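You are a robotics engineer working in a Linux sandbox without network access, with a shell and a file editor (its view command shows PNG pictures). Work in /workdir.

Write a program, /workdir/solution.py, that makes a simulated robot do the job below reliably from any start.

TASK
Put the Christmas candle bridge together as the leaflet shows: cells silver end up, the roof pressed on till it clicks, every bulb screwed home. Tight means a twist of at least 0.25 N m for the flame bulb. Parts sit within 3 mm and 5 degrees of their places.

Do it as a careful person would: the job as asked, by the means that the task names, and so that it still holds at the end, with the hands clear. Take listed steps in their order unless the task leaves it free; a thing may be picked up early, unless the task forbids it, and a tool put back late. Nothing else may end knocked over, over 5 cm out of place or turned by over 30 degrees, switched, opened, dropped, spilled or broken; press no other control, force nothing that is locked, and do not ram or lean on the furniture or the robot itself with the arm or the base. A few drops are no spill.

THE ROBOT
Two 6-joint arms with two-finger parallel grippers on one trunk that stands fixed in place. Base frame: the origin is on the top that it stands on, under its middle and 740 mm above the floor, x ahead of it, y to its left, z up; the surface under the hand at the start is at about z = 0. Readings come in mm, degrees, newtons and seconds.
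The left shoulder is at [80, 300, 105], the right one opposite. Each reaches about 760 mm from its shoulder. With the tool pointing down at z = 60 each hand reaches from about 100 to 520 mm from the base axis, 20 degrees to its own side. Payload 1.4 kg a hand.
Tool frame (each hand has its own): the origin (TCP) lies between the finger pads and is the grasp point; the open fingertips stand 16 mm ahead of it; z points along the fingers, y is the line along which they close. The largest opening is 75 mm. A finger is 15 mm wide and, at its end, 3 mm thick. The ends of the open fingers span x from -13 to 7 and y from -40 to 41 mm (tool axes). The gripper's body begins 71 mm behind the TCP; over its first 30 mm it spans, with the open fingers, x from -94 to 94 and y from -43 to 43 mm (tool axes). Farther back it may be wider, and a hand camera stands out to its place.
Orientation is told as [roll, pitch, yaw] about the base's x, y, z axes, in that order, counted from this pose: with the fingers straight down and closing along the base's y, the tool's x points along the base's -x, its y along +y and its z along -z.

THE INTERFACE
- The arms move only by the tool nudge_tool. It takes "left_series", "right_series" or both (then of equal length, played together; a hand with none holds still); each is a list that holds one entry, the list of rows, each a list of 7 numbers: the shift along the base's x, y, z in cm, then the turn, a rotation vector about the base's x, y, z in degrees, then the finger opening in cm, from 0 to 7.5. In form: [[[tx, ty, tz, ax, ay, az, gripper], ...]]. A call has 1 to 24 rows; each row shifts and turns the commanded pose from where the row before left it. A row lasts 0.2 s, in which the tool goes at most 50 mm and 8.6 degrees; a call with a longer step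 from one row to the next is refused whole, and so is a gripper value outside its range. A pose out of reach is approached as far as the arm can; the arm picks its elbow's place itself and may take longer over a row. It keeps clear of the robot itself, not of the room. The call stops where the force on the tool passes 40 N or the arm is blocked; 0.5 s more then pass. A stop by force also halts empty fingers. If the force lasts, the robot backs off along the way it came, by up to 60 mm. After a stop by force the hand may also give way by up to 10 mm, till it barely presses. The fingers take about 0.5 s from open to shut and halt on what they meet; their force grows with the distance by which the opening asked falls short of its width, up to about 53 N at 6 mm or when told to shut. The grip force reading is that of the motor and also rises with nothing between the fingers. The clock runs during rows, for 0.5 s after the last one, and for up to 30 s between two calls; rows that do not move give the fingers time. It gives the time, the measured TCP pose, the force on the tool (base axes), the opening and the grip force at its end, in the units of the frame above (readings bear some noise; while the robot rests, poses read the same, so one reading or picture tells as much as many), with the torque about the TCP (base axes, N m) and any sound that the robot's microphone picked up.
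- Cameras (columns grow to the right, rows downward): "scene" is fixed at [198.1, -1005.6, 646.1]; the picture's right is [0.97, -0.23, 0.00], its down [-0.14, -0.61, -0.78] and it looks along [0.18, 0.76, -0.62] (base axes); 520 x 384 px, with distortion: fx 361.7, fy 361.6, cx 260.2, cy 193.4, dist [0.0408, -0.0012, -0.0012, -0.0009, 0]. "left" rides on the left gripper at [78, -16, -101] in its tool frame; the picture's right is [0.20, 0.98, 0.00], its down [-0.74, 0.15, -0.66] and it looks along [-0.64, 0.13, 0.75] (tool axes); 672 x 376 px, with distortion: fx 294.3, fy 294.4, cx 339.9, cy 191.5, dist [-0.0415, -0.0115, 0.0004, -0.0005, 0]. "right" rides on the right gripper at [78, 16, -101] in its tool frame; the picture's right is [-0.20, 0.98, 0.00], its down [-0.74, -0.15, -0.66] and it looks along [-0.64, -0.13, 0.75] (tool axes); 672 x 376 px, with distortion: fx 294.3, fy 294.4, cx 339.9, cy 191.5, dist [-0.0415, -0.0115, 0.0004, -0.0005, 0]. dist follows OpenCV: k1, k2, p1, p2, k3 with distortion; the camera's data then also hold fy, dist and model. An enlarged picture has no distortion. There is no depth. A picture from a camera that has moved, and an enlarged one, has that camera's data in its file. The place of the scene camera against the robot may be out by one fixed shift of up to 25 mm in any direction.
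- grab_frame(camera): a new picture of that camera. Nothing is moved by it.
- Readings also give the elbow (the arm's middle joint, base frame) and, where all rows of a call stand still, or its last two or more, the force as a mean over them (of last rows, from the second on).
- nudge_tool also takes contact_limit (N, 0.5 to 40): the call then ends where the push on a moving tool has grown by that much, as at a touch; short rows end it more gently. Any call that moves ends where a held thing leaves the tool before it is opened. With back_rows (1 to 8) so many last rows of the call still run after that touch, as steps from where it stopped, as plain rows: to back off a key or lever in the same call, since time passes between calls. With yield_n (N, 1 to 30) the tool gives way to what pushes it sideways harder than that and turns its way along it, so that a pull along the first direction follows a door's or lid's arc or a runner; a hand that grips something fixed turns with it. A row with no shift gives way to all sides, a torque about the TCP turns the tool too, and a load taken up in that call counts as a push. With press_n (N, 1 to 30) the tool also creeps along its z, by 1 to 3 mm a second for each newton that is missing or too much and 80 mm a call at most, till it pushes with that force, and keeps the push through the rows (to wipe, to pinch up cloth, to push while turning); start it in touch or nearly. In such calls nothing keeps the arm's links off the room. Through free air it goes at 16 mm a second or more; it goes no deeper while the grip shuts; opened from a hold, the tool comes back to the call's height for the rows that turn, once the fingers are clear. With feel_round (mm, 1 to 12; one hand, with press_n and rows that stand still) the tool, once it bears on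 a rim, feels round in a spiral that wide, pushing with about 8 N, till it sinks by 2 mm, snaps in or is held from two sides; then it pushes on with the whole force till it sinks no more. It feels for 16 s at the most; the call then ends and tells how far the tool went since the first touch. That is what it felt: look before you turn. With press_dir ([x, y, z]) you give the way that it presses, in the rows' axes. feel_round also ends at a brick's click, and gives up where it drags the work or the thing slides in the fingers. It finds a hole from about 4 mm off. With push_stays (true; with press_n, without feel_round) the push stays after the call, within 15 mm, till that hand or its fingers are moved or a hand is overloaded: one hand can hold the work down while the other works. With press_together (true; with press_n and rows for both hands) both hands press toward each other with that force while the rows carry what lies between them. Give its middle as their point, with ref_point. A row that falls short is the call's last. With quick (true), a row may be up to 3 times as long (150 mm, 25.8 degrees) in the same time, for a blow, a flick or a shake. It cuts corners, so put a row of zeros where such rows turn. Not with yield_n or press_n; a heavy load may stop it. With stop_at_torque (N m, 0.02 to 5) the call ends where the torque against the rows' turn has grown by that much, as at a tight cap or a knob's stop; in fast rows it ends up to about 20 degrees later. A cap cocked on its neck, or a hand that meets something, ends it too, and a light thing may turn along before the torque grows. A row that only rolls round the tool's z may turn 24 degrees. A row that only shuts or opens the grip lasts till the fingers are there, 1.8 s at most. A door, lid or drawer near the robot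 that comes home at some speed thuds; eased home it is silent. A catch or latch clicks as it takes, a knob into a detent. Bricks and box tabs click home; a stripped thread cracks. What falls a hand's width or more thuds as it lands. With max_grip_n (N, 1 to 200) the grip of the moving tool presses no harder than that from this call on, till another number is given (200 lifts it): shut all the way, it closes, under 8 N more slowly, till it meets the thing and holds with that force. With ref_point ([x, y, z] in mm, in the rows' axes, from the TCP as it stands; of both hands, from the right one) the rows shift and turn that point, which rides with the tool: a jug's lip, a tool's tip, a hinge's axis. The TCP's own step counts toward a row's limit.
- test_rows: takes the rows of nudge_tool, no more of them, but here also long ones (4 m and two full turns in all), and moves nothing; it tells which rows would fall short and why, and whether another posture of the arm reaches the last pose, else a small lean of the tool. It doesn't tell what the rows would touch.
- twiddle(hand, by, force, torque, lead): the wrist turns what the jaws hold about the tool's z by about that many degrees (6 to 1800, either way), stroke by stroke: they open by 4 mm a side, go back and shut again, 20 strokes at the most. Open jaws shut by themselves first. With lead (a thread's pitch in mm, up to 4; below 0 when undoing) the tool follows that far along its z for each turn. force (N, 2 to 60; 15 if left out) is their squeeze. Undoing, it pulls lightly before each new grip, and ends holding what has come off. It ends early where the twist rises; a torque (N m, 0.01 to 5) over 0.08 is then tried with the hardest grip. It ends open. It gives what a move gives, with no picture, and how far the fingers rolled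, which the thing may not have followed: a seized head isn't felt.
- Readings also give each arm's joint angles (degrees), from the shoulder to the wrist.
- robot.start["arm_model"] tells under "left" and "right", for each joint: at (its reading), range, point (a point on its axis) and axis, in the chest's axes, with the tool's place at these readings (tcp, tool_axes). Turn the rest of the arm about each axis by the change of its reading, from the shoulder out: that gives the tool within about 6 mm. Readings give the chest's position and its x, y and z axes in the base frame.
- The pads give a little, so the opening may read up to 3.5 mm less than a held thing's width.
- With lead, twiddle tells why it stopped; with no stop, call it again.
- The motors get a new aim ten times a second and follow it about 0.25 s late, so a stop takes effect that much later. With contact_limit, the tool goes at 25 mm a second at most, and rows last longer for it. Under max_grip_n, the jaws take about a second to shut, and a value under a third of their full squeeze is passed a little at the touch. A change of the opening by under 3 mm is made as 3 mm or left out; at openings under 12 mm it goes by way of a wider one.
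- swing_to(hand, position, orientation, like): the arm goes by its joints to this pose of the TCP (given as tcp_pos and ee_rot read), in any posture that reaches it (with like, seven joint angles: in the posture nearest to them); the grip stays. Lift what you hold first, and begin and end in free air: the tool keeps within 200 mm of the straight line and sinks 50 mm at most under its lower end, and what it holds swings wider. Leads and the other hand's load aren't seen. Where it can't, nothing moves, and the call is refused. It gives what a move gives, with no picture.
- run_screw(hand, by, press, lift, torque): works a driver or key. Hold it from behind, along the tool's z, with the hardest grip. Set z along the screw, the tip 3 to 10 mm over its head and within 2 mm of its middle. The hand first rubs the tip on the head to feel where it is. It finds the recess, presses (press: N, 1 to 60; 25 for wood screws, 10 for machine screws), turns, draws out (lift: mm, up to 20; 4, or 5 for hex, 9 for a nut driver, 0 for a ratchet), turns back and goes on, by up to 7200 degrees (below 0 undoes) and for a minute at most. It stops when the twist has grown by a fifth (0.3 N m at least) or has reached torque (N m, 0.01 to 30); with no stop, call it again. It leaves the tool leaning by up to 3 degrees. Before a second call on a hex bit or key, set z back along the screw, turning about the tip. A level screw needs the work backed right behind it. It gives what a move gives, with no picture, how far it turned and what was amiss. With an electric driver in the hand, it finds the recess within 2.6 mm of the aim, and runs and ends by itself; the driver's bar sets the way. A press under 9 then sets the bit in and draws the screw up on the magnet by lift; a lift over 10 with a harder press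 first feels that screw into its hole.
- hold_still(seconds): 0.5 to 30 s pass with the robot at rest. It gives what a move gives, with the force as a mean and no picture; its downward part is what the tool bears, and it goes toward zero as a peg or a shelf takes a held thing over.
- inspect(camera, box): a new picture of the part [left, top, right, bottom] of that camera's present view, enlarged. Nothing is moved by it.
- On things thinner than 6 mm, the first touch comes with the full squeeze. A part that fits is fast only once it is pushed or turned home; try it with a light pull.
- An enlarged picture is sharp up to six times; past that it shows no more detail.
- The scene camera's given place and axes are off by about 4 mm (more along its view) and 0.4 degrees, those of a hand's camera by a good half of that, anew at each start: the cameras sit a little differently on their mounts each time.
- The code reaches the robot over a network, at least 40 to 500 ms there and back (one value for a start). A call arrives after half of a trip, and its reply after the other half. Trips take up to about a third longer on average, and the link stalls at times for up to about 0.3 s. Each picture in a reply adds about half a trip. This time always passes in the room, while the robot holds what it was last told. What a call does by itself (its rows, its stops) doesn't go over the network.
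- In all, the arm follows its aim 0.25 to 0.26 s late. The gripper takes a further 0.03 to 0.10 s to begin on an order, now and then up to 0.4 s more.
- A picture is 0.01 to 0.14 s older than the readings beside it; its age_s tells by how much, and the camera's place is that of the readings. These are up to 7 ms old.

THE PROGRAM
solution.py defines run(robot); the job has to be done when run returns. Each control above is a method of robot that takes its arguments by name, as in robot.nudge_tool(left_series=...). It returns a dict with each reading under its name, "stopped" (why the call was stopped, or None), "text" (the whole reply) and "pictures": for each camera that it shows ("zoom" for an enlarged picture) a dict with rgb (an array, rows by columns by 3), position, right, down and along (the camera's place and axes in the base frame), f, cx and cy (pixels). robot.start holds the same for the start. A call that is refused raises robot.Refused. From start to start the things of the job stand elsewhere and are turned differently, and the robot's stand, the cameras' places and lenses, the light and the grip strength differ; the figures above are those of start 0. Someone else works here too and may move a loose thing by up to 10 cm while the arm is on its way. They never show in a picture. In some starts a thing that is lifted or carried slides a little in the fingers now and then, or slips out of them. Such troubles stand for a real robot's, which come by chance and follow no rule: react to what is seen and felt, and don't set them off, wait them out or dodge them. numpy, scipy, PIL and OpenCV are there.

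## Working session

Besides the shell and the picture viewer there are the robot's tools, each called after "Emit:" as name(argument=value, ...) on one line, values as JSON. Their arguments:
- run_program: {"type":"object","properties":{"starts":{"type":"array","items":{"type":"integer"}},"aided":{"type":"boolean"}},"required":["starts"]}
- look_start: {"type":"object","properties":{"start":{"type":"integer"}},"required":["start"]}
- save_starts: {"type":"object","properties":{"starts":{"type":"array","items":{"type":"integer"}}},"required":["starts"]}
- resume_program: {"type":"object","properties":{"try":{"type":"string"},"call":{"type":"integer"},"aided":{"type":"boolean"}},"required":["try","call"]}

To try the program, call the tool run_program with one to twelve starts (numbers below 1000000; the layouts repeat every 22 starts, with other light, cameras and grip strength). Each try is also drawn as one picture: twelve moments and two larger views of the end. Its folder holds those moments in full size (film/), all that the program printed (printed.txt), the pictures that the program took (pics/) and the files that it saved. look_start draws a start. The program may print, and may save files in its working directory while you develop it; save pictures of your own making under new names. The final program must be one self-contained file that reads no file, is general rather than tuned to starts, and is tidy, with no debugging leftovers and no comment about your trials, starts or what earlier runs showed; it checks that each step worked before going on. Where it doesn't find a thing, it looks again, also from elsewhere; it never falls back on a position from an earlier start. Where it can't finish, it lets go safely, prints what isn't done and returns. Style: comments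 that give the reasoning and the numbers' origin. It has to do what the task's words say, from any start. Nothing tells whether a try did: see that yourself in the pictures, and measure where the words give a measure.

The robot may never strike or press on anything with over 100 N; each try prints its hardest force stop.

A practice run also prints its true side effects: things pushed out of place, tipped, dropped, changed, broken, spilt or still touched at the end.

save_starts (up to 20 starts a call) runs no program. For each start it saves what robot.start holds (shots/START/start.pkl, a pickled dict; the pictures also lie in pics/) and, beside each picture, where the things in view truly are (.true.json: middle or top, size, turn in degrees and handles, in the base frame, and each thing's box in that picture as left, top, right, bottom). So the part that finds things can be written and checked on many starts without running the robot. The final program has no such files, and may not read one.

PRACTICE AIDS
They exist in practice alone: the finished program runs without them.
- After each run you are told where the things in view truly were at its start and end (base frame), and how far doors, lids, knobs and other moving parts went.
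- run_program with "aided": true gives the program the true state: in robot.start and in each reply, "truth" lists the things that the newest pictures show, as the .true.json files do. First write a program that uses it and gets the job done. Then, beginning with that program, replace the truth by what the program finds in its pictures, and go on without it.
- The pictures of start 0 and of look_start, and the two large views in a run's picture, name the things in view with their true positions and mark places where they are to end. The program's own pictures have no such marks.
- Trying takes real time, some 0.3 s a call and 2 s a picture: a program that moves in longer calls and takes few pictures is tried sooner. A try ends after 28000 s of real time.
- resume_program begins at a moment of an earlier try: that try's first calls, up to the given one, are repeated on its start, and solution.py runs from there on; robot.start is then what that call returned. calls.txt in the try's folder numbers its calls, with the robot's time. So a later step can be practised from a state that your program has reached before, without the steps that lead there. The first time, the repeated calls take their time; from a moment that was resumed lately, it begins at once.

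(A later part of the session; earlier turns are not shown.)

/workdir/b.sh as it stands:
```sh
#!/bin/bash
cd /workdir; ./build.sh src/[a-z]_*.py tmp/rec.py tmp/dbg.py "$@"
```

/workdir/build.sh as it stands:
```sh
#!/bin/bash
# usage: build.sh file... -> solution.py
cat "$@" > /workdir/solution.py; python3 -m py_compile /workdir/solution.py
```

```bash
cd /workdir && for f in tmp/rec.py tmp/dbg.py tmp/e1.py tmp/m1.py tmp/rp.py tmp/rs.py tmp/all.sh tmp/plan1.py tmp/mkstates.py dev.py tools.py; do echo "=== $f"; cat $f; done
```

```text
=== tmp/rec.py

# ---- development only: records every call with its reply
import pickle, time, traceback
class Recorder:
    def __init__(s, robot): s.robot=robot; s.start=robot.start; s.Refused=robot.Refused; s.log=[]; s.truth={}; s.take(robot.start)
    def take(s,r):
        for t in r.get('truth',[]): s.truth[t['name'],tuple(t['centre'])]=t
    def __getattr__(s,name):
        def f(**k):
            r=getattr(s.robot,name)(**k); s.take(r); s.log.append((name,k,r,s.state() if 'pictures' in r and r['pictures'] else None)); return r
        return f
    def state(s): return None
    def save(s,**k): pickle.dump(dict(**k,first=s.__dict__.get('first',0),start=s.start,log=s.log,truth=s.truth),open('log.pkl','wb'))
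class _P(pickle.Pickler):
    def persistent_id(s,o):
        if isinstance(o,Kind): return ('kind',o.name)
        if isinstance(o,Recorder) or type(o).__name__=='Dummy': return ('robot',)
        if isinstance(o,type) and globals().get(o.__name__) is o: return ('class',o.__name__)
        if 'Hold' in globals() and isinstance(o,Hold): return ('hold',)+[(k.name,i) for k in HOLDS for i,h in enumerate(HOLDS[k]) if h is o][0]
        if 'Goal' in globals() and isinstance(o,Goal): return ('goal',o.name)
def dump_state(c,path):
    album,c.album=c.album,[]; shots=c.__dict__.pop('shots',None); per,c.perches=c.perches,{h:p[:1500].astype(np.float32) for h,p in c.perches.items()}
    with open(path,'wb') as f: _P(f).dump(c)
    c.album=album; c.perches=per
    if shots: c.shots=shots
def load_state(path,robot,cls=None):
    kinds={k.name:k for k in PARTS+HOLDERS+(BRIDGE,LEAFLET)}
    class U(pickle.Unpickler):
        def persistent_load(s,p):
            return {'kind':lambda:kinds[p[1]],'robot':lambda:robot,'class':lambda:globals()[p[1]],'hold':lambda:HOLDS[kinds[p[1]]][p[2]],'goal':lambda:[g for g in GOALS if g.name==p[1]][0]}[p[0]]()
    c=U(open(path,'rb')).load()
    if cls: c.__class__=cls
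    c.perches={h:p.astype(float) for h,p in c.perches.items()}
    return c
=== tmp/dbg.py

# ---- development only
def _draw(c,pic,things,k=1.0):
    im=cv2.resize(cv2.cvtColor(pic.rgb.clip(0,255).astype(np.uint8),cv2.COLOR_RGB2BGR),None,fx=k,fy=k)
    for t in things:
        X,uv,n,o=edge_points(pic,t.kind.pieces,c.where(t),c.others(pic,t),8)
        for p in uv: cv2.circle(im,tuple(np.round(((p+.5)*k-.5)*8).astype(int).tolist()),10,(0,255,0) if t is not c.bridge else (255,255,0),-1,cv2.LINE_AA,shift=3)
    return im
def snapshot(c,pic,things,name):
    cv2.imwrite(f'd{len(c.robot.log)+c.robot.first:04d}_{name}.jpg',_draw(c,pic,things))
def f2(v,n=2): return np.round(np.asarray(v,float),n).tolist()
def say(c,*a): print(f'[{len(c.robot.log)+c.robot.first}]',*a)
def status(h): return f"F{f2(h.reading('ft_force'),1)} M{f2(h.reading('ft_torque'))} gap {h.reading('finger_gap')} gf {h.reading('finger_force')} stop {h.reply['stopped']} "+' '.join(f'{k}={v}' for k,v in h.reply.items() if 'sound' in k or 'heard' in k)
def checkpoint(c):
    n=len(c.robot.log)+c.robot.first; dump_state(c,f'state{n}.pkl'); print('checkpoint',n)
def begin(robot,cls,resume=None):
    R=Recorder(robot); R.first=0
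    if resume is None or robot.start['t']==0: c=cls(R)
    else:
        R.first=resume[1]; c=load_state(f'/workdir/runs/{resume[0]}/state{resume[1]}.pkl',R,cls)
    R.state=lambda:{h.hand:h.q for h in c.hands}
    return c
=== tmp/e1.py
def aim_at(c,hand,goal,turn,h): return shifted(c.bridge.T@goal.place@turn@inv(hand.load.grip),h*c.bridge.T[:3,2])
def miss(c,hand,goal):
    M=inv(c.bridge.T@goal.place)@c.where(hand.load); return M[:3,3],np.degrees(M[:2,2])
def close_look(c,hand,goal,name):
    t=hand.load; mouth=apply(c.bridge.T@goal.place,goal.depth*EZ)
    pic=c.enlarged(hand,[mouth,apply(c.where(t),t.kind.centre)],max(t.kind.radius*.8,16))
    ok=c.watch(hand,pic)
    H,S=c.belief.seen_from(hand,c.bridge); fit=c.fit(pic,c.bridge,S)
    if fit.hits>=10 and fit.share>.5: c.belief.absorb(H,S,gap(c.bridge.T,fit.T),fit.info); pic.T=hand.eye()
    snapshot(c,pic,[t,c.bridge],name); p,tilt=miss(c,hand,goal)
    say(c,name,'held',ok,'bridge',fit.hits,round(fit.share,2),'miss',f2(p),'tilt',f2(tilt,1),'sd',f2(np.sqrt(np.diag(t.grip_doubt))*[1,1,1,57,57,57]))
def fetch(c,goal):
    best,st=c.choose([t for t in c.loose(goal.kind) if not c.blockers(t)],goal); cost,hand,t,hold,P,G=best
    say(c,goal.name,'cost',round(cost,1),hand.hand,t.T[:3,3].round())
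    c.take(hand,t,hold,P,G); say(c,'taken',status(hand)); g0=t.grip
    pic=c.enlarged(hand,apply(c.where(t),t.kind.centre),t.kind.radius+4); ok=c.watch(hand,pic); snapshot(c,pic,[t],'held'); say(c,'held',ok,f2(gap(g0,t.grip)*[1,1,1,57,57,57]))
    return hand
def hover(c,hand,goal):
    t=hand.load; cost,tools=c.fitting(hand,t.hold,goal,inv(t.grip)[None]); k=cost[0].argmin(); turn=t.hold.turns[k]; say(c,'fit cost',cost.min())
    c.go(hand,hand.solve(aim_at(c,hand,goal,turn,goal.rise))); c.look(hand); t.grip_doubt=t.grip_doubt+c.sliding(t,.5,1); close_look(c,hand,goal,'hover')
    for i in range(5):
        c.straight(hand,aim_at(c,hand,goal,turn,goal.depth+3)); say(c,'  by readings',f2(miss(c,hand,goal)[0])); close_look(c,hand,goal,'near')
        if norm(miss(c,hand,goal)[0][:2])<.35: break
    return turn
def lower(c,hand,goal,turn,hs,look=()):
    for h in hs:
        c.straight(hand,aim_at(c,hand,goal,turn,h),10); say(c,'h',h,f2(miss(c,hand,goal)[0]),status(hand))
        if h in look: hand.load.grip_doubt=hand.load.grip_doubt+c.sliding(hand.load,1.5,2); close_look(c,hand,goal,'low')
        if hand.reply['stopped'] or miss(c,hand,goal)[0][2]-h>4: break
def release(c,hand,goal):
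    t=hand.load; hand.set_opening(t.hold.width+8); t.holder=hand.load=None; t.place=goal.place; say(c,'released',status(hand))
    c.straight(hand,shifted(hand.tool(),RISE*EZ)); pic=c.enlarged(hand,apply(c.where(t),t.kind.centre),t.kind.radius+14)
    fit=c.fit(pic,t,spread(2,2)); snapshot(c,pic,[t,c.bridge],'done'); say(c,'done',fit.hits,round(fit.share,2),f2((inv(c.where(t))@fit.T)[:3,3]))
=== tmp/m1.py
def run(robot):
    c=begin(robot,Handler)
    try:
        c.survey(); checkpoint(c)
        for goal in GOALS[:2]:
            hand=fetch(c,goal); turn=hover(c,hand,goal); checkpoint(c)
            lower(c,hand,goal,turn,[31,28,20,10,5,2,0,-2,-4],(28,2,-4)); release(c,hand,goal); checkpoint(c)
    except Exception: traceback.print_exc()
    c.robot.save()
=== tmp/rp.py
# offline replay of a logged try with the present code: G=prog(); c=resume(G,run,checkpoint)
from dev import *
import traceback
class End(Exception): pass
class Replay:
    class Refused(Exception): pass
    def __init__(s,run,at=0):
        s.D=pickle.load(open(f'/workdir/runs/{run}/log.pkl','rb')); s.first=s.D.get('first',0); s.n=max(at-s.first,0); s.start=s.D['start'] if s.n==0 else s.D['log'][s.n-1][2]
    def __getattr__(s,name):
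        def f(**k):
            if s.n>=len(s.D['log']): raise End('log ends')
            n,kk,r,_=s.D['log'][s.n]
            if n!=name: raise End(f'call {s.n+s.first+1}: {name} instead of {n}')
            s.n+=1; return r
        return f
def prog(*extra):
    g={}; fs=sorted(glob.glob('/workdir/src/[a-z]_*.py'))+['/workdir/tmp/rec.py','/workdir/tmp/dbg.py']+['/workdir/'+e for e in extra]
    src=''.join(open(f).read() for f in fs); open('/tmp/lib.py','w').write(src); exec(compile(src,'/tmp/lib.py','exec'),g); os.makedirs('/tmp/dry',exist_ok=True); os.chdir('/tmp/dry'); return g
def resume(g,run,at,cls,src=None):
    R=g['Recorder'](Replay(run,at)); R.first=at
    c=g[cls](R) if at==0 else g['load_state'](f'/workdir/runs/{src or run}/state{at}.pkl',R,g[cls]); return c
=== tmp/rs.py
# replays the pictures of a recorded survey
from dev import *
g=load(*ALL); globals().update(g)
from dry import Dummy
from shade import shadeim
def replay(run,upto=999,verbose=False):
    D=pickle.load(open(f'runs/{run}/log.pkl','rb')); R=Dummy(0); R.start=D['start']; c=Crew(R); H={h.hand:h for h in c.hands}; n=0; first={h:0 for h in H}; c.shots=[]
    for name,k,r,Q in D['log']:
        if name=='nudge_tool':
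            for h in c.hands:
                if h.hand+'_series' in k: h.reply=r
        if name!='grab_frame' or k['camera']=='scene': continue
        h=H[k['camera']]; d=r['pictures'][h.hand]
        for o in c.hands: c.belief.arrive(o,Q[o.hand])
        c.shots.append((h,h.q,d,h.reply))
        if c.bridge is None:
            c.gains[h.hand]=balance(d); pic=c.picture(h,d); T,sc=find_bridge(pic)
            if sc>.45:
                c.bridge=c.add(BRIDGE,T)
                if c.track(h,pic,c.bridge,T): c.site=c.bridge.T
                else: c.forget(c.bridge); c.bridge=None
            continue
        R.grab_frame=lambda camera:r; seen=c.look(h); n+=1
        if verbose: print(n,h.hand,[t.kind.name for t in seen])
        first[h.hand]+=1
        if first[h.hand]==2: c.measure_fingers(h)
        if n==D.get('phase1',14):
            c.site=c.bridge.T; c.review()
        if n>=upto: break
    return c,D
def show(c,idx,shade=False,cols=3,scale=.66):
    ims=[]
    for i in idx:
        h,q,d,h.reply=c.shots[i]; c.belief.arrive(h,q); p=c.picture(h,d); ims+=[draw(g,c,p)]+[shadeim(p)]*shade
    sheet(ims,'tmp/a.png',cols,scale,labels=[str(i) for i in idx for _ in range(1+shade)])
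if __name__=='__main__':
    c,D=replay(sys.argv[1],14,True); print(c.gains); show(c,[0,1,3,5,7,8,10,12],True,4,.5)
def crops(c,X,n=6,size=60,shade=True):
    X=np.array(X,float); L=[]
    for i,(h,q,d,r) in enumerate(c.shots):
        h.reply=r; c.belief.arrive(h,q); p=h.lens(); uv=p.project(X)
        if p.shows(uv,25) and apply(inv(p.T),X)[2]>0: L.append((norm(X-p.T[:3,3]),i))
    ims=[]
    for dist,i in sorted(L)[:n]:
        h,q,d,h.reply=c.shots[i]; c.belief.arrive(h,q); p=c.picture(h,d); c.track_bridge(h,p); u,v=p.project(X); w=size*p.scale(X); k=100/w
        M=np.array([[k,0,100-k*u],[0,k,100-k*v]]); a=cv2.warpAffine(draw(g,c,p,3),M@np.diag([1/3,1/3,1]),(200,200)); cv2.putText(a,f'{i} d{dist:.0f}',(2,12),0,.4,(255,255,255))
        ims.append(np.vstack([a,cv2.warpAffine(shadeim(p),M,(200,200),flags=cv2.INTER_NEAREST)]) if shade else a)
    while len(ims)<n: ims.append(np.zeros((200*(1+shade),200,3),np.uint8))
    return np.hstack(ims)
def compare(c,D):
    names={'candle sleeve':SLEEVE,'drip dish':DISH,'flame bulb':BULB,'green cell':CELL,'cottage roof':ROOF}; P=[]
    for (n,x),t in D['truth'].items():
        if n not in names: continue
        k=names[n]; m=sorted([(norm(apply(u.T,k.centre)-x),u) for u in c.things if u.kind is k],key=lambda a:a[0])
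        if m and m[0][0]<35: P.append((np.array(x),apply(m[0][1].T,k.centre),m[0][1],t))
        else: print('  MISSING',n,x,t['tilt'])
    A=np.array([p[0] for p in P]); B=np.array([p[1] for p in P]); R=Rotation.align_vectors((A-A.mean(0))*(1,1,0),(B-B.mean(0))*(1,1,0))[0].as_matrix()
    R=rot(EZ*yaw_of(R)); E=(B-B.mean(0)*(1,1,0))@R.T+A.mean(0)*(1,1,0)-A
    print('  median err',np.median(np.linalg.norm(E,axis=1)).round(1),'unconfirmed',[(t.kind.name,t.sightings) for t in c.things if t.sightings<3],'extra',[(t.kind.name,t.sightings,t.T[:3,3].round()) for t in c.things if t.kind in PARTS and not any(t is p[2] for p in P)])
    for e,p in zip(E,P):
        tl=angle(p[2].T[:3,2],EZ)/DEG; dt=min(abs(tl-p[3]['tilt']),abs(180-tl-p[3]['tilt']))
        if norm(e)>3 or dt>4: print('  off',p[3]['name'],p[0],e,round(tl),p[3]['tilt'],p[2].sightings)
    return lambda x:R.T@(np.array(x)-A.mean(0)*(1,1,0))+B.mean(0)*(1,1,0)
=== tmp/all.sh
(./py tmp/t2.py 014_start1 014_start4 014_start10 014_start20 015_start0 015_start2 015_start3 > tmp/o1.txt &  ./py tmp/t2.py 015_start5 015_start7 015_start8 015_start9 015_start11 015_start12 > tmp/o2.txt; wait); cat tmp/o1.txt tmp/o2.txt | tr -d "'" | sed 's/ extra.*//' | cut -c1-250
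=== tmp/plan1.py
from rs import *
def lean_of(G): return round(math.degrees(math.atan2(-G[2,0],-G[2,2])))
for s in sys.argv[1:]:
    c=load_state(f'states/s{s}.pkl',Dummy(0),Planner); t0=time.time(); out=[]
    for goal in GOALS:
        for leg in range(4):
            things=c.loose(goal.kind)
            if not things: out.append(goal.name+' none'); break
            free=[t for t in things if not c.blockers(t)]
            if not free:
                b=c.blockers(things[0])[0]; out.append(f'(blocked by {b.kind.name})'); b.T=c.free_poses(b.kind,[b],1)[0]; continue
            best,st=c.choose(free,goal)
            if not np.isfinite(best[0]): out.append(f'{goal.name} FAIL {[t.T[:3,3].round().tolist() for t in free]}'); break
            cost,hand,t,hold,P,G=best; G=inv(P)@G
            f,_=c.fitting(hand,hold,goal,G[None]); via=np.inf
            if st is not None:
                l,tools=c.laying(hand,hold,st,[t],G[None]); via=l.min(initial=np.inf)
            sk=round(angle(P[:3,2]*np.sign(P[2,2]),EZ)/DEG); e='E'*(hold.liked is None)
            if f.min()<=via:
                (cost>2.5) and out.append(f'{goal.name[0]+goal.name[-1]} {hand.hand[0]}{lean_of(G)} {cost:.1f}'+f' sk{sk}'*(sk>0)); t.place=goal.place; break
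            k=np.unravel_index(l.argmin(),l.shape); t.T=st[0][k[0]]; out.append(f'[{e}{hand.hand[0]}{lean_of(G)} {cost:.1f}'+f' sk{sk}'*(sk>0)+']')
    print(s,f'{time.time()-t0:.0f}s',' | '.join(out),flush=True)
=== tmp/mkstates.py
from rs import *
for r in sys.argv[1:]:
    c,D=replay(r)
    for h in c.hands: c.find_parking(h)
    dump_state(c,f'states/s{r.split("start")[1]}.pkl'); print(r,{k.name:len(c.loose(k)) for k in PARTS})
=== dev.py
import sys,pickle,json,glob,os,time,re
import numpy as np, cv2
np.set_printoptions(suppress=True,linewidth=200,precision=2)
from tools import sheet
def load(*names):
    g={}
    exec(compile(''.join(open(f'/workdir/src/{n}.py').read() for n in names)+open('/workdir/tmp/rec.py').read(),'lib','exec'),g)
    return g
def loadpic(path):
    d=json.load(open(path[:-4]+'.json')); d['rgb']=cv2.cvtColor(cv2.imread(path),cv2.COLOR_BGR2RGB); return d
def overlay(g,pic,items,k=1,others=(),check=True):
    im=cv2.resize(cv2.cvtColor(pic.rgb.clip(0,255).astype(np.uint8),cv2.COLOR_RGB2BGR),None,fx=k,fy=k,interpolation=cv2.INTER_CUBIC)
    for pieces,T in items:
        X,uv,n,o=g['edge_points'](pic,pieces,T,others,4)
        if not len(X): continue
        d,good=g['find_edges'](pic,uv,n,np.array([str(s.colour) for s in pieces])[o],3)
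        for p,a,b in zip(uv,d,good):
            cv2.circle(im,tuple(np.round(((p+.5)*k-.5)*8).astype(int).tolist()),8,(0,255,0) if b and abs(a)<1.3 else (255,0,255),-1,shift=3)
    return im
ALL=['a_base','b_track','c_things','d_belief','e_room','f_move','g_scene','h_crew','i_plan','j_hand']
def draw(g,c,pic,k=1.0):
    im=cv2.resize(cv2.cvtColor(pic.rgb.clip(0,255).astype(np.uint8),cv2.COLOR_RGB2BGR),None,fx=k,fy=k,interpolation=cv2.INTER_CUBIC)
    for t in c.things+[c.leaflet]*bool(c.leaflet):
        T=c.where(t); p=None
        for s in t.kind.pieces:
            C=pic.outline(s.corners,T)
            if C is not None:
                p=((pic.pixels(C).clip(-4e3,4e3)+.5)*k-.5); cv2.polylines(im,[np.round(p*8).astype(np.int32)],True,(0,255,0) if t.sightings>2 else (255,0,255),1,cv2.LINE_AA,3)
        if p is not None and t.kind.name not in('bridge','leaflet'): cv2.putText(im,t.kind.name[:6]+str(t.sightings),tuple((p.max(0)).astype(int).tolist()),0,.4,(0,255,255),1,cv2.LINE_AA)
    return im
=== tools.py
import cv2, numpy as np, sys
def sheet(paths, out, cols=3, scale=1.0, labels=None):
    ims=[cv2.imread(p) if isinstance(p,str) else p for p in paths]
    h=max(i.shape[0] for i in ims); w=max(i.shape[1] for i in ims)
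    rows=(len(ims)+cols-1)//cols
    S=np.zeros((rows*h,cols*w,3),np.uint8)
    for k,i in enumerate(ims):
        i=i.copy()
        lab=labels[k] if labels else (paths[k] if isinstance(paths[k],str) else str(k))
        cv2.putText(i,str(lab)[-40:],(3,14),0,0.5,(0,0,0),3);cv2.putText(i,str(lab)[-40:],(3,14),0,0.5,(0,255,255),1)
        S[k//cols*h:k//cols*h+i.shape[0],k%cols*w:k%cols*w+i.shape[1]]=i
    if scale!=1: S=cv2.resize(S,None,fx=scale,fy=scale,interpolation=cv2.INTER_AREA if scale<1 else cv2.INTER_CUBIC)
    cv2.imwrite(out,S)
def plot(series,w=300,h=220,title='',dots=True):
    """series: list of (x,y)"""
    im=np.full((h,w,3),255,np.uint8); X=np.concatenate([np.asarray(s[0],float) for s in series]); Y=np.concatenate([np.asarray(s[1],float) for s in series])
    x0,x1,y0,y1=X.min(),X.max()+1e-9,Y.min(),Y.max()+1e-9
    cols=[(200,0,0),(0,140,0),(0,0,220),(0,150,200),(180,0,180),(120,120,0),(0,0,0)]
    f=lambda x,y:np.c_[35+(np.asarray(x)-x0)/(x1-x0)*(w-45),h-20-(np.asarray(y)-y0)/(y1-y0)*(h-40)].astype(np.int32)
    if y0<0<y1: cv2.polylines(im,[f([x0,x1],[0,0])],False,(200,200,200))
    for k,(x,y) in enumerate(series):
        P=f(x,y); cv2.polylines(im,[P],False,cols[k%7],1,cv2.LINE_AA)
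        if dots:
            for p in P: cv2.circle(im,tuple(p.tolist()),1,cols[k%7],-1)
    for t,p in((f'{y1:.3g}',(0,28)),(f'{y0:.3g}',(0,h-20)),(f'{x0:.3g}',(35,h-4)),(f'{x1:.3g}',(w-45,h-4)),(title,(90,12))): cv2.putText(im,t,p,0,0.38,(0,0,0),1,cv2.LINE_AA)
    return im
if __name__=='__main__':
    sheet(sys.argv[4:],sys.argv[1],int(sys.argv[2]),float(sys.argv[3]))
```

View /workdir/start0/pics/000_scene.png

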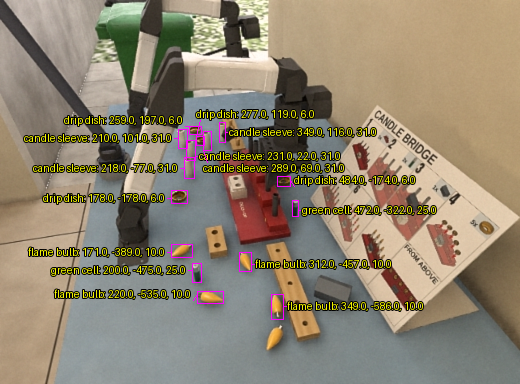

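```bash
cd /workdir && ./b.sh tmp/e1.py tmp/m1.py
```

```text
(no output)
```

Emit:
run_program(starts=[5,12], aided=true)

```text
start 5: the program ran to its end; ended at 218 s after 133 calls; force stops 0; side effects: none; picture: runs/018_start5/film.png
truly, at the start (base frame, mm): drip dish middle [299.0, 280.0, 6.0], turned -161.0 degrees; candle sleeve middle [565.0, 71.0, 31.0], turned -169.0 degrees; drip dish middle [76.0, 112.0, 6.0], turned -167.0 degrees; drip dish middle [465.0, 284.0, 6.0], turned -132.0 degrees; candle sleeve middle [375.0, 37.0, 43.0], turned -52.0 degrees; drip dish middle [570.0, 40.0, 6.0], turned -117.0 degrees; candle sleeve middle [375.0, 316.0, 31.0], turned 56.0 degrees; drip dish middle [223.0, 56.0, 6.0], turned -65.0 degrees; candle sleeve middle [229.0, 114.0, 31.0], turned 30.0 degrees; green cell middle [128.0, -111.0, 25.0], turned -48.0 degrees; green cell middle [246.0, -271.0, 25.0], turned -98.0 degrees; flame bulb middle [182.0, -379.0, 10.0], turned 45.0 degrees; flame bulb middle [377.0, -682.0, 10.0], turned -23.0 degrees; flame bulb middle [388.0, -741.0, 10.0], turned -162.0 degrees; flame bulb middle [319.0, -449.0, 10.0], turned 155.0 degrees; flame bulb middle [458.0, -700.0, 10.0], turned -51.0 degrees
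truly, at the end (base frame, mm): candle sleeve middle [565.0, 71.0, 31.0], turned -169.0 degrees; drip dish middle [76.0, 112.0, 6.0], turned -167.0 degrees; candle sleeve middle [281.0, -26.0, 31.0], turned -70.0 degrees; drip dish middle [465.0, 284.0, 6.0], turned -132.0 degrees; candle sleeve middle [380.0, 55.0, 43.0], turned -53.0 degrees; drip dish middle [570.0, 40.0, 6.0], turned -117.0 degrees; candle sleeve middle [375.0, 316.0, 31.0], turned 56.0 degrees; drip dish middle [223.0, 56.0, 6.0], turned -65.0 degrees; candle sleeve middle [229.0, 114.0, 31.0], turned 30.0 degrees; green cell middle [343.0, -189.0, 43.0], turned -59.0 degrees; green cell middle [336.0, -230.0, 25.0], turned -11.0 degrees; flame bulb middle [182.0, -379.0, 10.0], turned 45.0 degrees; flame bulb middle [377.0, -682.0, 10.0], turned -23.0 degrees; flame bulb middle [388.0, -741.0, 10.0], turned -162.0 degrees; flame bulb middle [319.0, -449.0, 10.0], turned 155.0 degrees; flame bulb middle [458.0, -700.0, 10.0], turned -51.0 degrees
.8] sd [3.68, 1.3, 2.72, 1.03, 3.46, 0.15]
[94] released F[0.2, 0.5, 1.4] M[0.04, 0.03, 0.03] gap 22.1 gf 0.1 stop None 
[96] done 4 0.08 [-0.62, 1.0, 0.52]
checkpoint 96
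[96] cell 2 cost 0.9 right [ 129. -114.   -0.]
[106] taken F[-0.7, 1.2, -1.8] M[0.01, 0.0, -0.03] gap 13.0 gf 18.1 stop None 
[107] held True [-0.45, -0.78, -1.25, 0.89, 0.28, -0.08]
[107] fit cost 1.731899435484166
[110] hover held True bridge 0 0.0 miss [-2.78, -1.39, 42.54] tilt [0.7, -0.2] sd [0.4, 0.12, 0.85, 0.16, 0.26, 0.02]
[111]   by readings [1.18, 1.68, 35.91]
[112] near held True bridge 0 0.0 miss [1.17, 1.62, 36.0] tilt [-0.2, -0.1] sd [0.37, 0.1, 0.78, 0.13, 0.23, 0.02]
[113]   by readings [-1.08, -1.5, 36.53]
[114] near held True bridge 10 0.07 miss [-1.07, -1.55, 36.6] tilt [0.1, 0.1] sd [0.34, 0.09, 0.73, 0.11, 0.22, 0.02]
[115]   by readings [2.15, 1.36, 35.91]
[116] near held True bridge 0 0.0 miss [2.16, 1.31, 35.99] tilt [-0.5, -0.2] sd [0.32, 0.09, 0.69, 0.1, 0.2, 0.02]
[117]   by readings [0.19, 0.06, 36.71]
[118] near held True bridge 17 0.11 miss [0.19, 0.03, 36.74] tilt [0.2, -0.2] sd [0.31, 0.08, 0.66, 0.09, 0.19, 0.02]
checkpoint 118
[119] h 31 [1.69, 0.97, 31.25] F[-0.7, -0.8, -1.0] M[0.03, 0.04, -0.05] gap 13.0 gf 17.7 stop None 
[120] h 28 [1.71, 0.95, 27.67] F[-0.2, -0.7, 0.2] M[0.02, 0.04, -0.02] gap 13.0 gf 18.1 stop None 
[121] low held True bridge 3 0.02 miss [0.32, 2.13, 27.41] tilt [1.2, -1.2] sd [1.2, 0.26, 1.16, 0.33, 1.43, 0.05]
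[122] h 20 [1.28, -0.21, 21.42] F[1.1, 0.3, -0.2] M[0.04, 0.03, 0.09] gap 13.0 gf 18.4 stop None 
[123] h 10 [1.69, 0.86, 10.36] F[-3.2, -2.1, -1.4] M[-0.01, 0.0, 0.03] gap 13.0 gf 18.5 stop None 
[124] h 5 [0.45, 1.1, 4.15] F[0.7, 0.6, 1.2] M[-0.06, 0.0, -0.04] gap 13.0 gf 18.3 stop None 
[125] h 2 [1.38, 0.24, 1.86] F[0.1, 0.8, 1.2] M[0.0, 0.07, 0.05] gap 13.0 gf 18.6 stop None 
[126] low held True bridge 0 0.0 miss [2.5, -1.13, 0.48] tilt [-2.1, 2.2] sd [1.73, 0.56, 1.43, 0.6, 1.2, 0.05]
[127] h 0 [-0.93, -1.35, -0.68] F[-0.8, 0.8, -0.4] M[0.0, -0.04, -0.01] gap 13.0 gf 18.5 stop None 
[128] h -2 [2.14, 2.17, -1.08] F[0.6, 1.3, 5.0] M[-0.03, 0.07, -0.04] gap 13.0 gf 18.2 stop None 
[129] h -4 [2.67, 0.84, -1.86] F[-0.2, 0.6, 9.3] M[-0.04, 0.1, 0.02] gap 13.0 gf 18.8 stop None 
[130] low held True bridge 0 0.0 miss [2.93, 0.2, -1.81] tilt [-1.1, 0.7] sd [2.09, 0.74, 1.73, 0.79, 1.36, 0.08]
[131] released F[0.7, 0.3, 0.1] M[0.01, -0.01, 0.01] gap 21.8 gf 0.3 stop None 
[133] done 29 0.56 [2.32, 1.73, -1.18]
checkpoint 133

start 12: the program ran to its end; ended at 201 s after 118 calls; force stops 0; side effects: none; picture: runs/018_start12/film.png
truly, at the start (base frame, mm): drip dish middle [499.0, 310.0, 6.0], turned -133.0 degrees; candle sleeve middle [332.0, 181.0, 31.0], turned -169.0 degrees; drip dish middle [158.0, 64.0, 6.0], turned 21.0 degrees; candle sleeve middle [320.0, 400.0, 31.0], turned -101.0 degrees; drip dish middle [255.0, 61.0, 6.0], turned -110.0 degrees; candle sleeve middle [228.0, 293.0, 31.0], turned -63.0 degrees; drip dish middle [82.0, 169.0, 6.0], turned -144.0 degrees; candle sleeve middle [327.0, 355.0, 10.0], turned 90.0 degrees; drip dish middle [209.0, -119.0, 6.0], turned 167.0 degrees; candle sleeve middle [370.0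, 245.0, 43.0], turned -37.0 degrees; green cell middle [189.0, -312.0, 25.0], turned -136.0 degrees; flame bulb middle [338.0, -611.0, 10.0], turned -89.0 degrees; flame bulb middle [433.0, -611.0, 10.0], turned 155.0 degrees; flame bulb middle [483.0, -409.0, 10.0], turned 142.0 degrees; flame bulb middle [340.0, -359.0, 10.0], turned 55.0 degrees; flame bulb middle [480.0, -459.0, 10.0], turned 180.0 degrees
truly, at the end (base frame, mm): drip dish middle [499.0, 310.0, 6.0], turned -133.0 degrees; candle sleeve middle [332.0, 181.0, 31.0], turned -169.0 degrees; drip dish middle [158.0, 64.0, 6.0], turned 21.0 degrees; candle sleeve middle [320.0, 400.0, 31.0], turned -101.0 degrees; drip dish middle [255.0, 61.0, 6.0], turned -110.0 degrees; candle sleeve middle [228.0, 293.0, 31.0], turned -63.0 degrees; drip dish middle [82.0, 169.0, 6.0], turned -144.0 degrees; candle sleeve middle [327.0, 355.0, 10.0], turned 90.0 degrees; drip dish middle [209.0, -119.0, 6.0], turned 167.0 degrees; candle sleeve middle [370.0, 245.0, 43.0], turned -37.0 degrees; green cell middle [340.0, -116.0, 43.0], turned -103.0 degrees; green cell middle [341.0, -83.0, 43.0], turned -16.0 degrees; flame bulb middle [338.0, -611.0, 10.0], turned -89.0 degrees; flame bulb middle [433.0, -611.0, 10.0], turned 155.0 degrees; flame bulb middle [483.0, -409.0, 10.0], turned 142.0 degrees; flame bulb middle [340.0, -359.0, 10.0], turned 55.0 degrees
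, 16.8] M[0.05, 0.12, 0.02] gap 12.7 gf 22.1 stop None 
[82] low held False bridge 249 0.85 miss [0.69, -0.45, -0.88] tilt [-0.5, -0.3] sd [3.26, 1.09, 2.42, 0.91, 3.22, 0.08]
[83] released F[-2.9, -1.2, 8.6] M[-0.05, -0.07, 0.04] gap 21.9 gf 0.2 stop None 
[85] done 11 0.2 [-1.77, 0.72, 1.2]
checkpoint 85
[85] cell 2 cost 1.0 right [ 192. -309.   -0.]
[93] taken F[-0.5, -1.4, -1.8] M[-0.03, -0.01, 0.01] gap 12.7 gf 22.5 stop None 
[94] held True [-0.25, 0.2, 0.78, -0.08, 0.87, 0.01]
[94] fit cost 0.6092180954343951
[97] hover held True bridge 267 0.94 miss [-1.12, -1.06, 44.49] tilt [0.8, -0.1] sd [0.43, 0.11, 0.81, 0.18, 0.36, 0.02]
[98]   by readings [1.01, -0.22, 36.31]
[99] near held False bridge 263 0.91 miss [0.75, -0.37, 35.97] tilt [-0.0, 0.2] sd [0.43, 0.11, 0.81, 0.18, 0.36, 0.02]
[100]   by readings [0.03, 0.43, 35.95]
[101] near held True bridge 270 0.93 miss [-0.5, 0.41, 36.09] tilt [0.1, -0.0] sd [0.35, 0.09, 0.74, 0.14, 0.25, 0.02]
[102]   by readings [-0.34, 0.02, 36.2]
[103] near held True bridge 266 0.93 miss [-0.21, 0.01, 36.44] tilt [0.0, -0.1] sd [0.33, 0.08, 0.69, 0.12, 0.22, 0.02]
checkpoint 103
[104] h 31 [-0.3, -1.4, 28.28] F[-0.8, 0.2, -0.5] M[-0.01, 0.03, 0.03] gap 12.7 gf 23.4 stop None 
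[105] h 28 [0.12, 0.42, 28.34] F[-2.3, -2.0, -0.9] M[-0.07, 0.06, 0.04] gap 12.7 gf 23.1 stop None 
[106] low held True bridge 257 0.9 miss [0.03, 0.29, 28.66] tilt [-0.1, -0.2] sd [1.23, 0.3, 1.13, 0.37, 1.43, 0.03]
[107] h 20 [-0.02, 0.04, 21.05] F[-0.5, 0.0, 0.8] M[0.01, 0.07, -0.05] gap 12.7 gf 23.2 stop None 
[108] h 10 [0.35, -0.32, 9.64] F[-0.6, -0.5, 0.1] M[-0.01, 0.03, -0.05] gap 12.7 gf 23.2 stop None 
[109] h 5 [0.0, 0.67, 4.2] F[1.6, 1.7, 0.2] M[-0.02, 0.01, 0.02] gap 12.7 gf 23.0 stop None 
[110] h 2 [-0.12, -0.66, 1.79] F[1.0, 1.0, 2.0] M[0.0, 0.0, 0.02] gap 12.7 gf 23.3 stop None 
[111] low held True bridge 221 0.89 miss [-0.56, -1.83, 0.2] tilt [1.2, 3.2] sd [1.72, 0.54, 1.45, 0.59, 1.16, 0.06]
[112] h 0 [-0.6, -1.18, 0.26] F[2.8, 2.8, 2.0] M[-0.05, 0.02, -0.04] gap 12.7 gf 23.2 stop None 
[113] h -2 [-0.58, -0.68, -0.1] F[1.6, 3.4, 4.6] M[-0.12, 0.04, -0.07] gap 12.7 gf 22.5 stop None 
[114] h -4 [0.29, 0.41, -1.55] F[0.2, 1.2, 13.0] M[0.01, 0.14, -0.01] gap 13.0 gf 23.2 stop None 
[115] low held True bridge 275 0.84 miss [0.09, 0.4, -1.52] tilt [0.5, 1.9] sd [2.05, 0.63, 1.8, 0.69, 1.24, 0.09]
[116] released F[0.6, 0.8, 5.8] M[-0.03, 0.12, -0.01] gap 21.9 gf 0.3 stop None 
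[118] done 28 0.57 [1.81, 0.91, -1.57]
checkpoint 118
```

```bash
cd /workdir && head -40 runs/018_start5/printed.txt | cut -c1-200; ls runs/018_start5 runs/018_start12; python3 tools.py tmp/a.png 3 0.7 $(ls runs/018_start5/d*.jpg | sed -n '1p;2p;5p;8p;11p;12p;15p;18p;21p')
```

```text
checkpoint 57
[57] cell 1 cost 0.9 right [ 245. -275.    0.]
[67] taken F[0.3, 0.3, -2.4] M[-0.01, -0.03, -0.05] gap 12.8 gf 23.2 stop None 
[68] held True [-0.11, 0.12, -0.89, -0.24, 0.48, 0.02]
[68] fit cost 1.5897574594166002
[71] hover held True bridge 293 0.85 miss [-2.15, -2.32, 42.88] tilt [0.9, 0.8] sd [0.55, 0.12, 0.81, 0.18, 0.54, 0.02]
[72]   by readings [2.08, 0.66, 36.82]
[73] near held False bridge 299 0.85 miss [2.05, 0.86, 36.83] tilt [-0.3, -0.2] sd [0.55, 0.12, 0.81, 0.18, 0.54, 0.02]
[74]   by readings [-1.85, -0.7, 35.89]
[75] near held False bridge 265 0.79 miss [-1.97, -0.62, 35.72] tilt [0.0, -0.0] sd [0.55, 0.12, 0.81, 0.18, 0.54, 0.02]
[76]   by readings [-1.56, -1.04, 35.49]
[77] near held True bridge 261 0.8 miss [-1.76, -1.75, 35.36] tilt [0.3, 0.9] sd [0.37, 0.09, 0.75, 0.13, 0.29, 0.02]
[78]   by readings [3.52, 0.99, 38.06]
[79] near held False bridge 294 0.83 miss [4.04, 0.84, 38.08] tilt [-0.7, -0.2] sd [0.37, 0.09, 0.75, 0.13, 0.29, 0.02]
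[80]   by readings [-0.02, 0.11, 36.96]
[81] near held False bridge 283 0.8 miss [-0.49, 0.17, 36.54] tilt [-0.1, -0.1] sd [0.37, 0.09, 0.75, 0.13, 0.29, 0.02]
checkpoint 81
[82] h 31 [-1.89, -0.73, 33.5] F[-0.2, 1.4, 8.0] M[0.1, 0.14, -0.02] gap 12.8 gf 22.5 stop None 
[83] h 28 [-2.63, -6.78, 30.51] F[-2.5, -1.6, 12.0] M[0.09, 0.1, -0.02] gap 12.8 gf 23.2 stop None 
[84] low held False bridge 213 0.77 miss [-2.08, -6.85, 30.76] tilt [0.1, 1.7] sd [2.14, 0.76, 1.69, 0.61, 2.01, 0.09]
[85] h 20 [-4.25, -17.36, 21.78] F[-1.2, -6.4, 13.8] M[0.08, 0.12, 0.03] gap 13.1 gf 24.3 stop None 
[86] h 10 [-4.54, -21.67, 13.95] F[-1.7, -11.7, 19.5] M[-0.01, 0.11, -0.01] gap 13.1 gf 24.7 stop None 
[87] h 5 [-4.42, -20.17, 7.38] F[-3.2, -14.9, 18.2] M[-0.17, 0.07, 0.04] gap 13.0 gf 24.1 stop None 
[88] h 2 [-3.61, -16.93, 3.11] F[-2.0, -18.3, 19.5] M[-0.25, 0.13, 0.07] gap 13.2 gf 25.1 stop None 
[89] low held False bridge 117 0.4 miss [-3.61, -16.93, 3.11] tilt [0.5, 4.0] sd [3.01, 1.07, 2.27, 0.85, 2.83, 0.12]
[90] h 0 [8.75, 50.3, -0.8] F[-1.5, -6.1, 7.0] M[0.02, -0.09, 0.03] gap 13.1 gf 24.5 stop None 
[91] h -2 [15.64, 45.68, -0.65] F[0.3, 2.6, 4.2] M[0.23, -0.02, -0.03] gap 13.1 gf 24.6 stop None 
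[92] h -4 [-4.25, -11.78, -3.44] F[-0.8, -0.2, 0.2] M[0.02, -0.03, 0.04] gap 13.1 gf 24.1 stop None 
[93] low held False bridge 27 0.08 miss [-4.25, -11.78, -3.44] tilt [0.5, 2.8] sd [3.68, 1.3, 2.72, 1.03, 3.46, 0.15]
[94] released F[0.2, 0.5, 1.4] M[0.04, 0.03, 0.03] gap 22.1 gf 0.1 stop None 
[96] done 4 0.08 [-0.62, 1.0, 0.52]
checkpoint 96
[96] cell 2 cost 0.9 right [ 129. -114.   -0.]
[106] taken F[-0.7, 1.2, -1.8] M[0.01, 0.0, -0.03] gap 13.0 gf 18.1 stop None 
[107] held True [-0.45, -0.78, -1.25, 0.89, 0.28, -0.08]
[107] fit cost 1.731899435484166
[110] hover held True bridge 0 0.0 miss [-2.78, -1.39, 42.54] tilt [0.7, -0.2] sd [0.4, 0.12, 0.85, 0.16, 0.26, 0.02]
[111]   by readings [1.18, 1.68, 35.91]
[112] near held True bridge 0 0.0 miss [1.17, 1.62, 36.0] tilt [-0.2, -0.1] sd [0.37, 0.1, 0.78, 0.13, 0.23, 0.02]
[113]   by readings [-1.08, -1.5, 36.53]
runs/018_start12:
calls.txt
d0063_held.jpg
d0066_hover.jpg
d0068_near.jpg
d0070_near.jpg
d0073_low.jpg
d0078_low.jpg
d0082_low.jpg
d0085_done.jpg
d0094_held.jpg
d0097_hover.jpg
d0099_near.jpg
d0101_near.jpg
d0103_near.jpg
d0106_low.jpg
d0111_low.jpg
d0115_low.jpg
d0118_done.jpg
film
film.png
log.pkl
pics
printed.txt
solution.py
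state103.pkl
state118.pkl
state50.pkl
state70.pkl
state85.pkl

runs/018_start5:
calls.txt
d0068_held.jpg
d0071_hover.jpg
d0073_near.jpg
d0075_near.jpg
d0077_near.jpg
d0079_near.jpg
d0081_near.jpg
d0084_low.jpg
d0089_low.jpg
d0093_low.jpg
d0096_done.jpg
d0107_held.jpg
d0110_hover.jpg
d0112_near.jpg
d0114_near.jpg
d0116_near.jpg
d0118_near.jpg
d0121_low.jpg
d0126_low.jpg
d0130_low.jpg
d0133_done.jpg
film
film.png
log.pkl
pics
printed.txt
solution.py
state118.pkl
state133.pkl
state57.pkl
state81.pkl
state96.pkl
```

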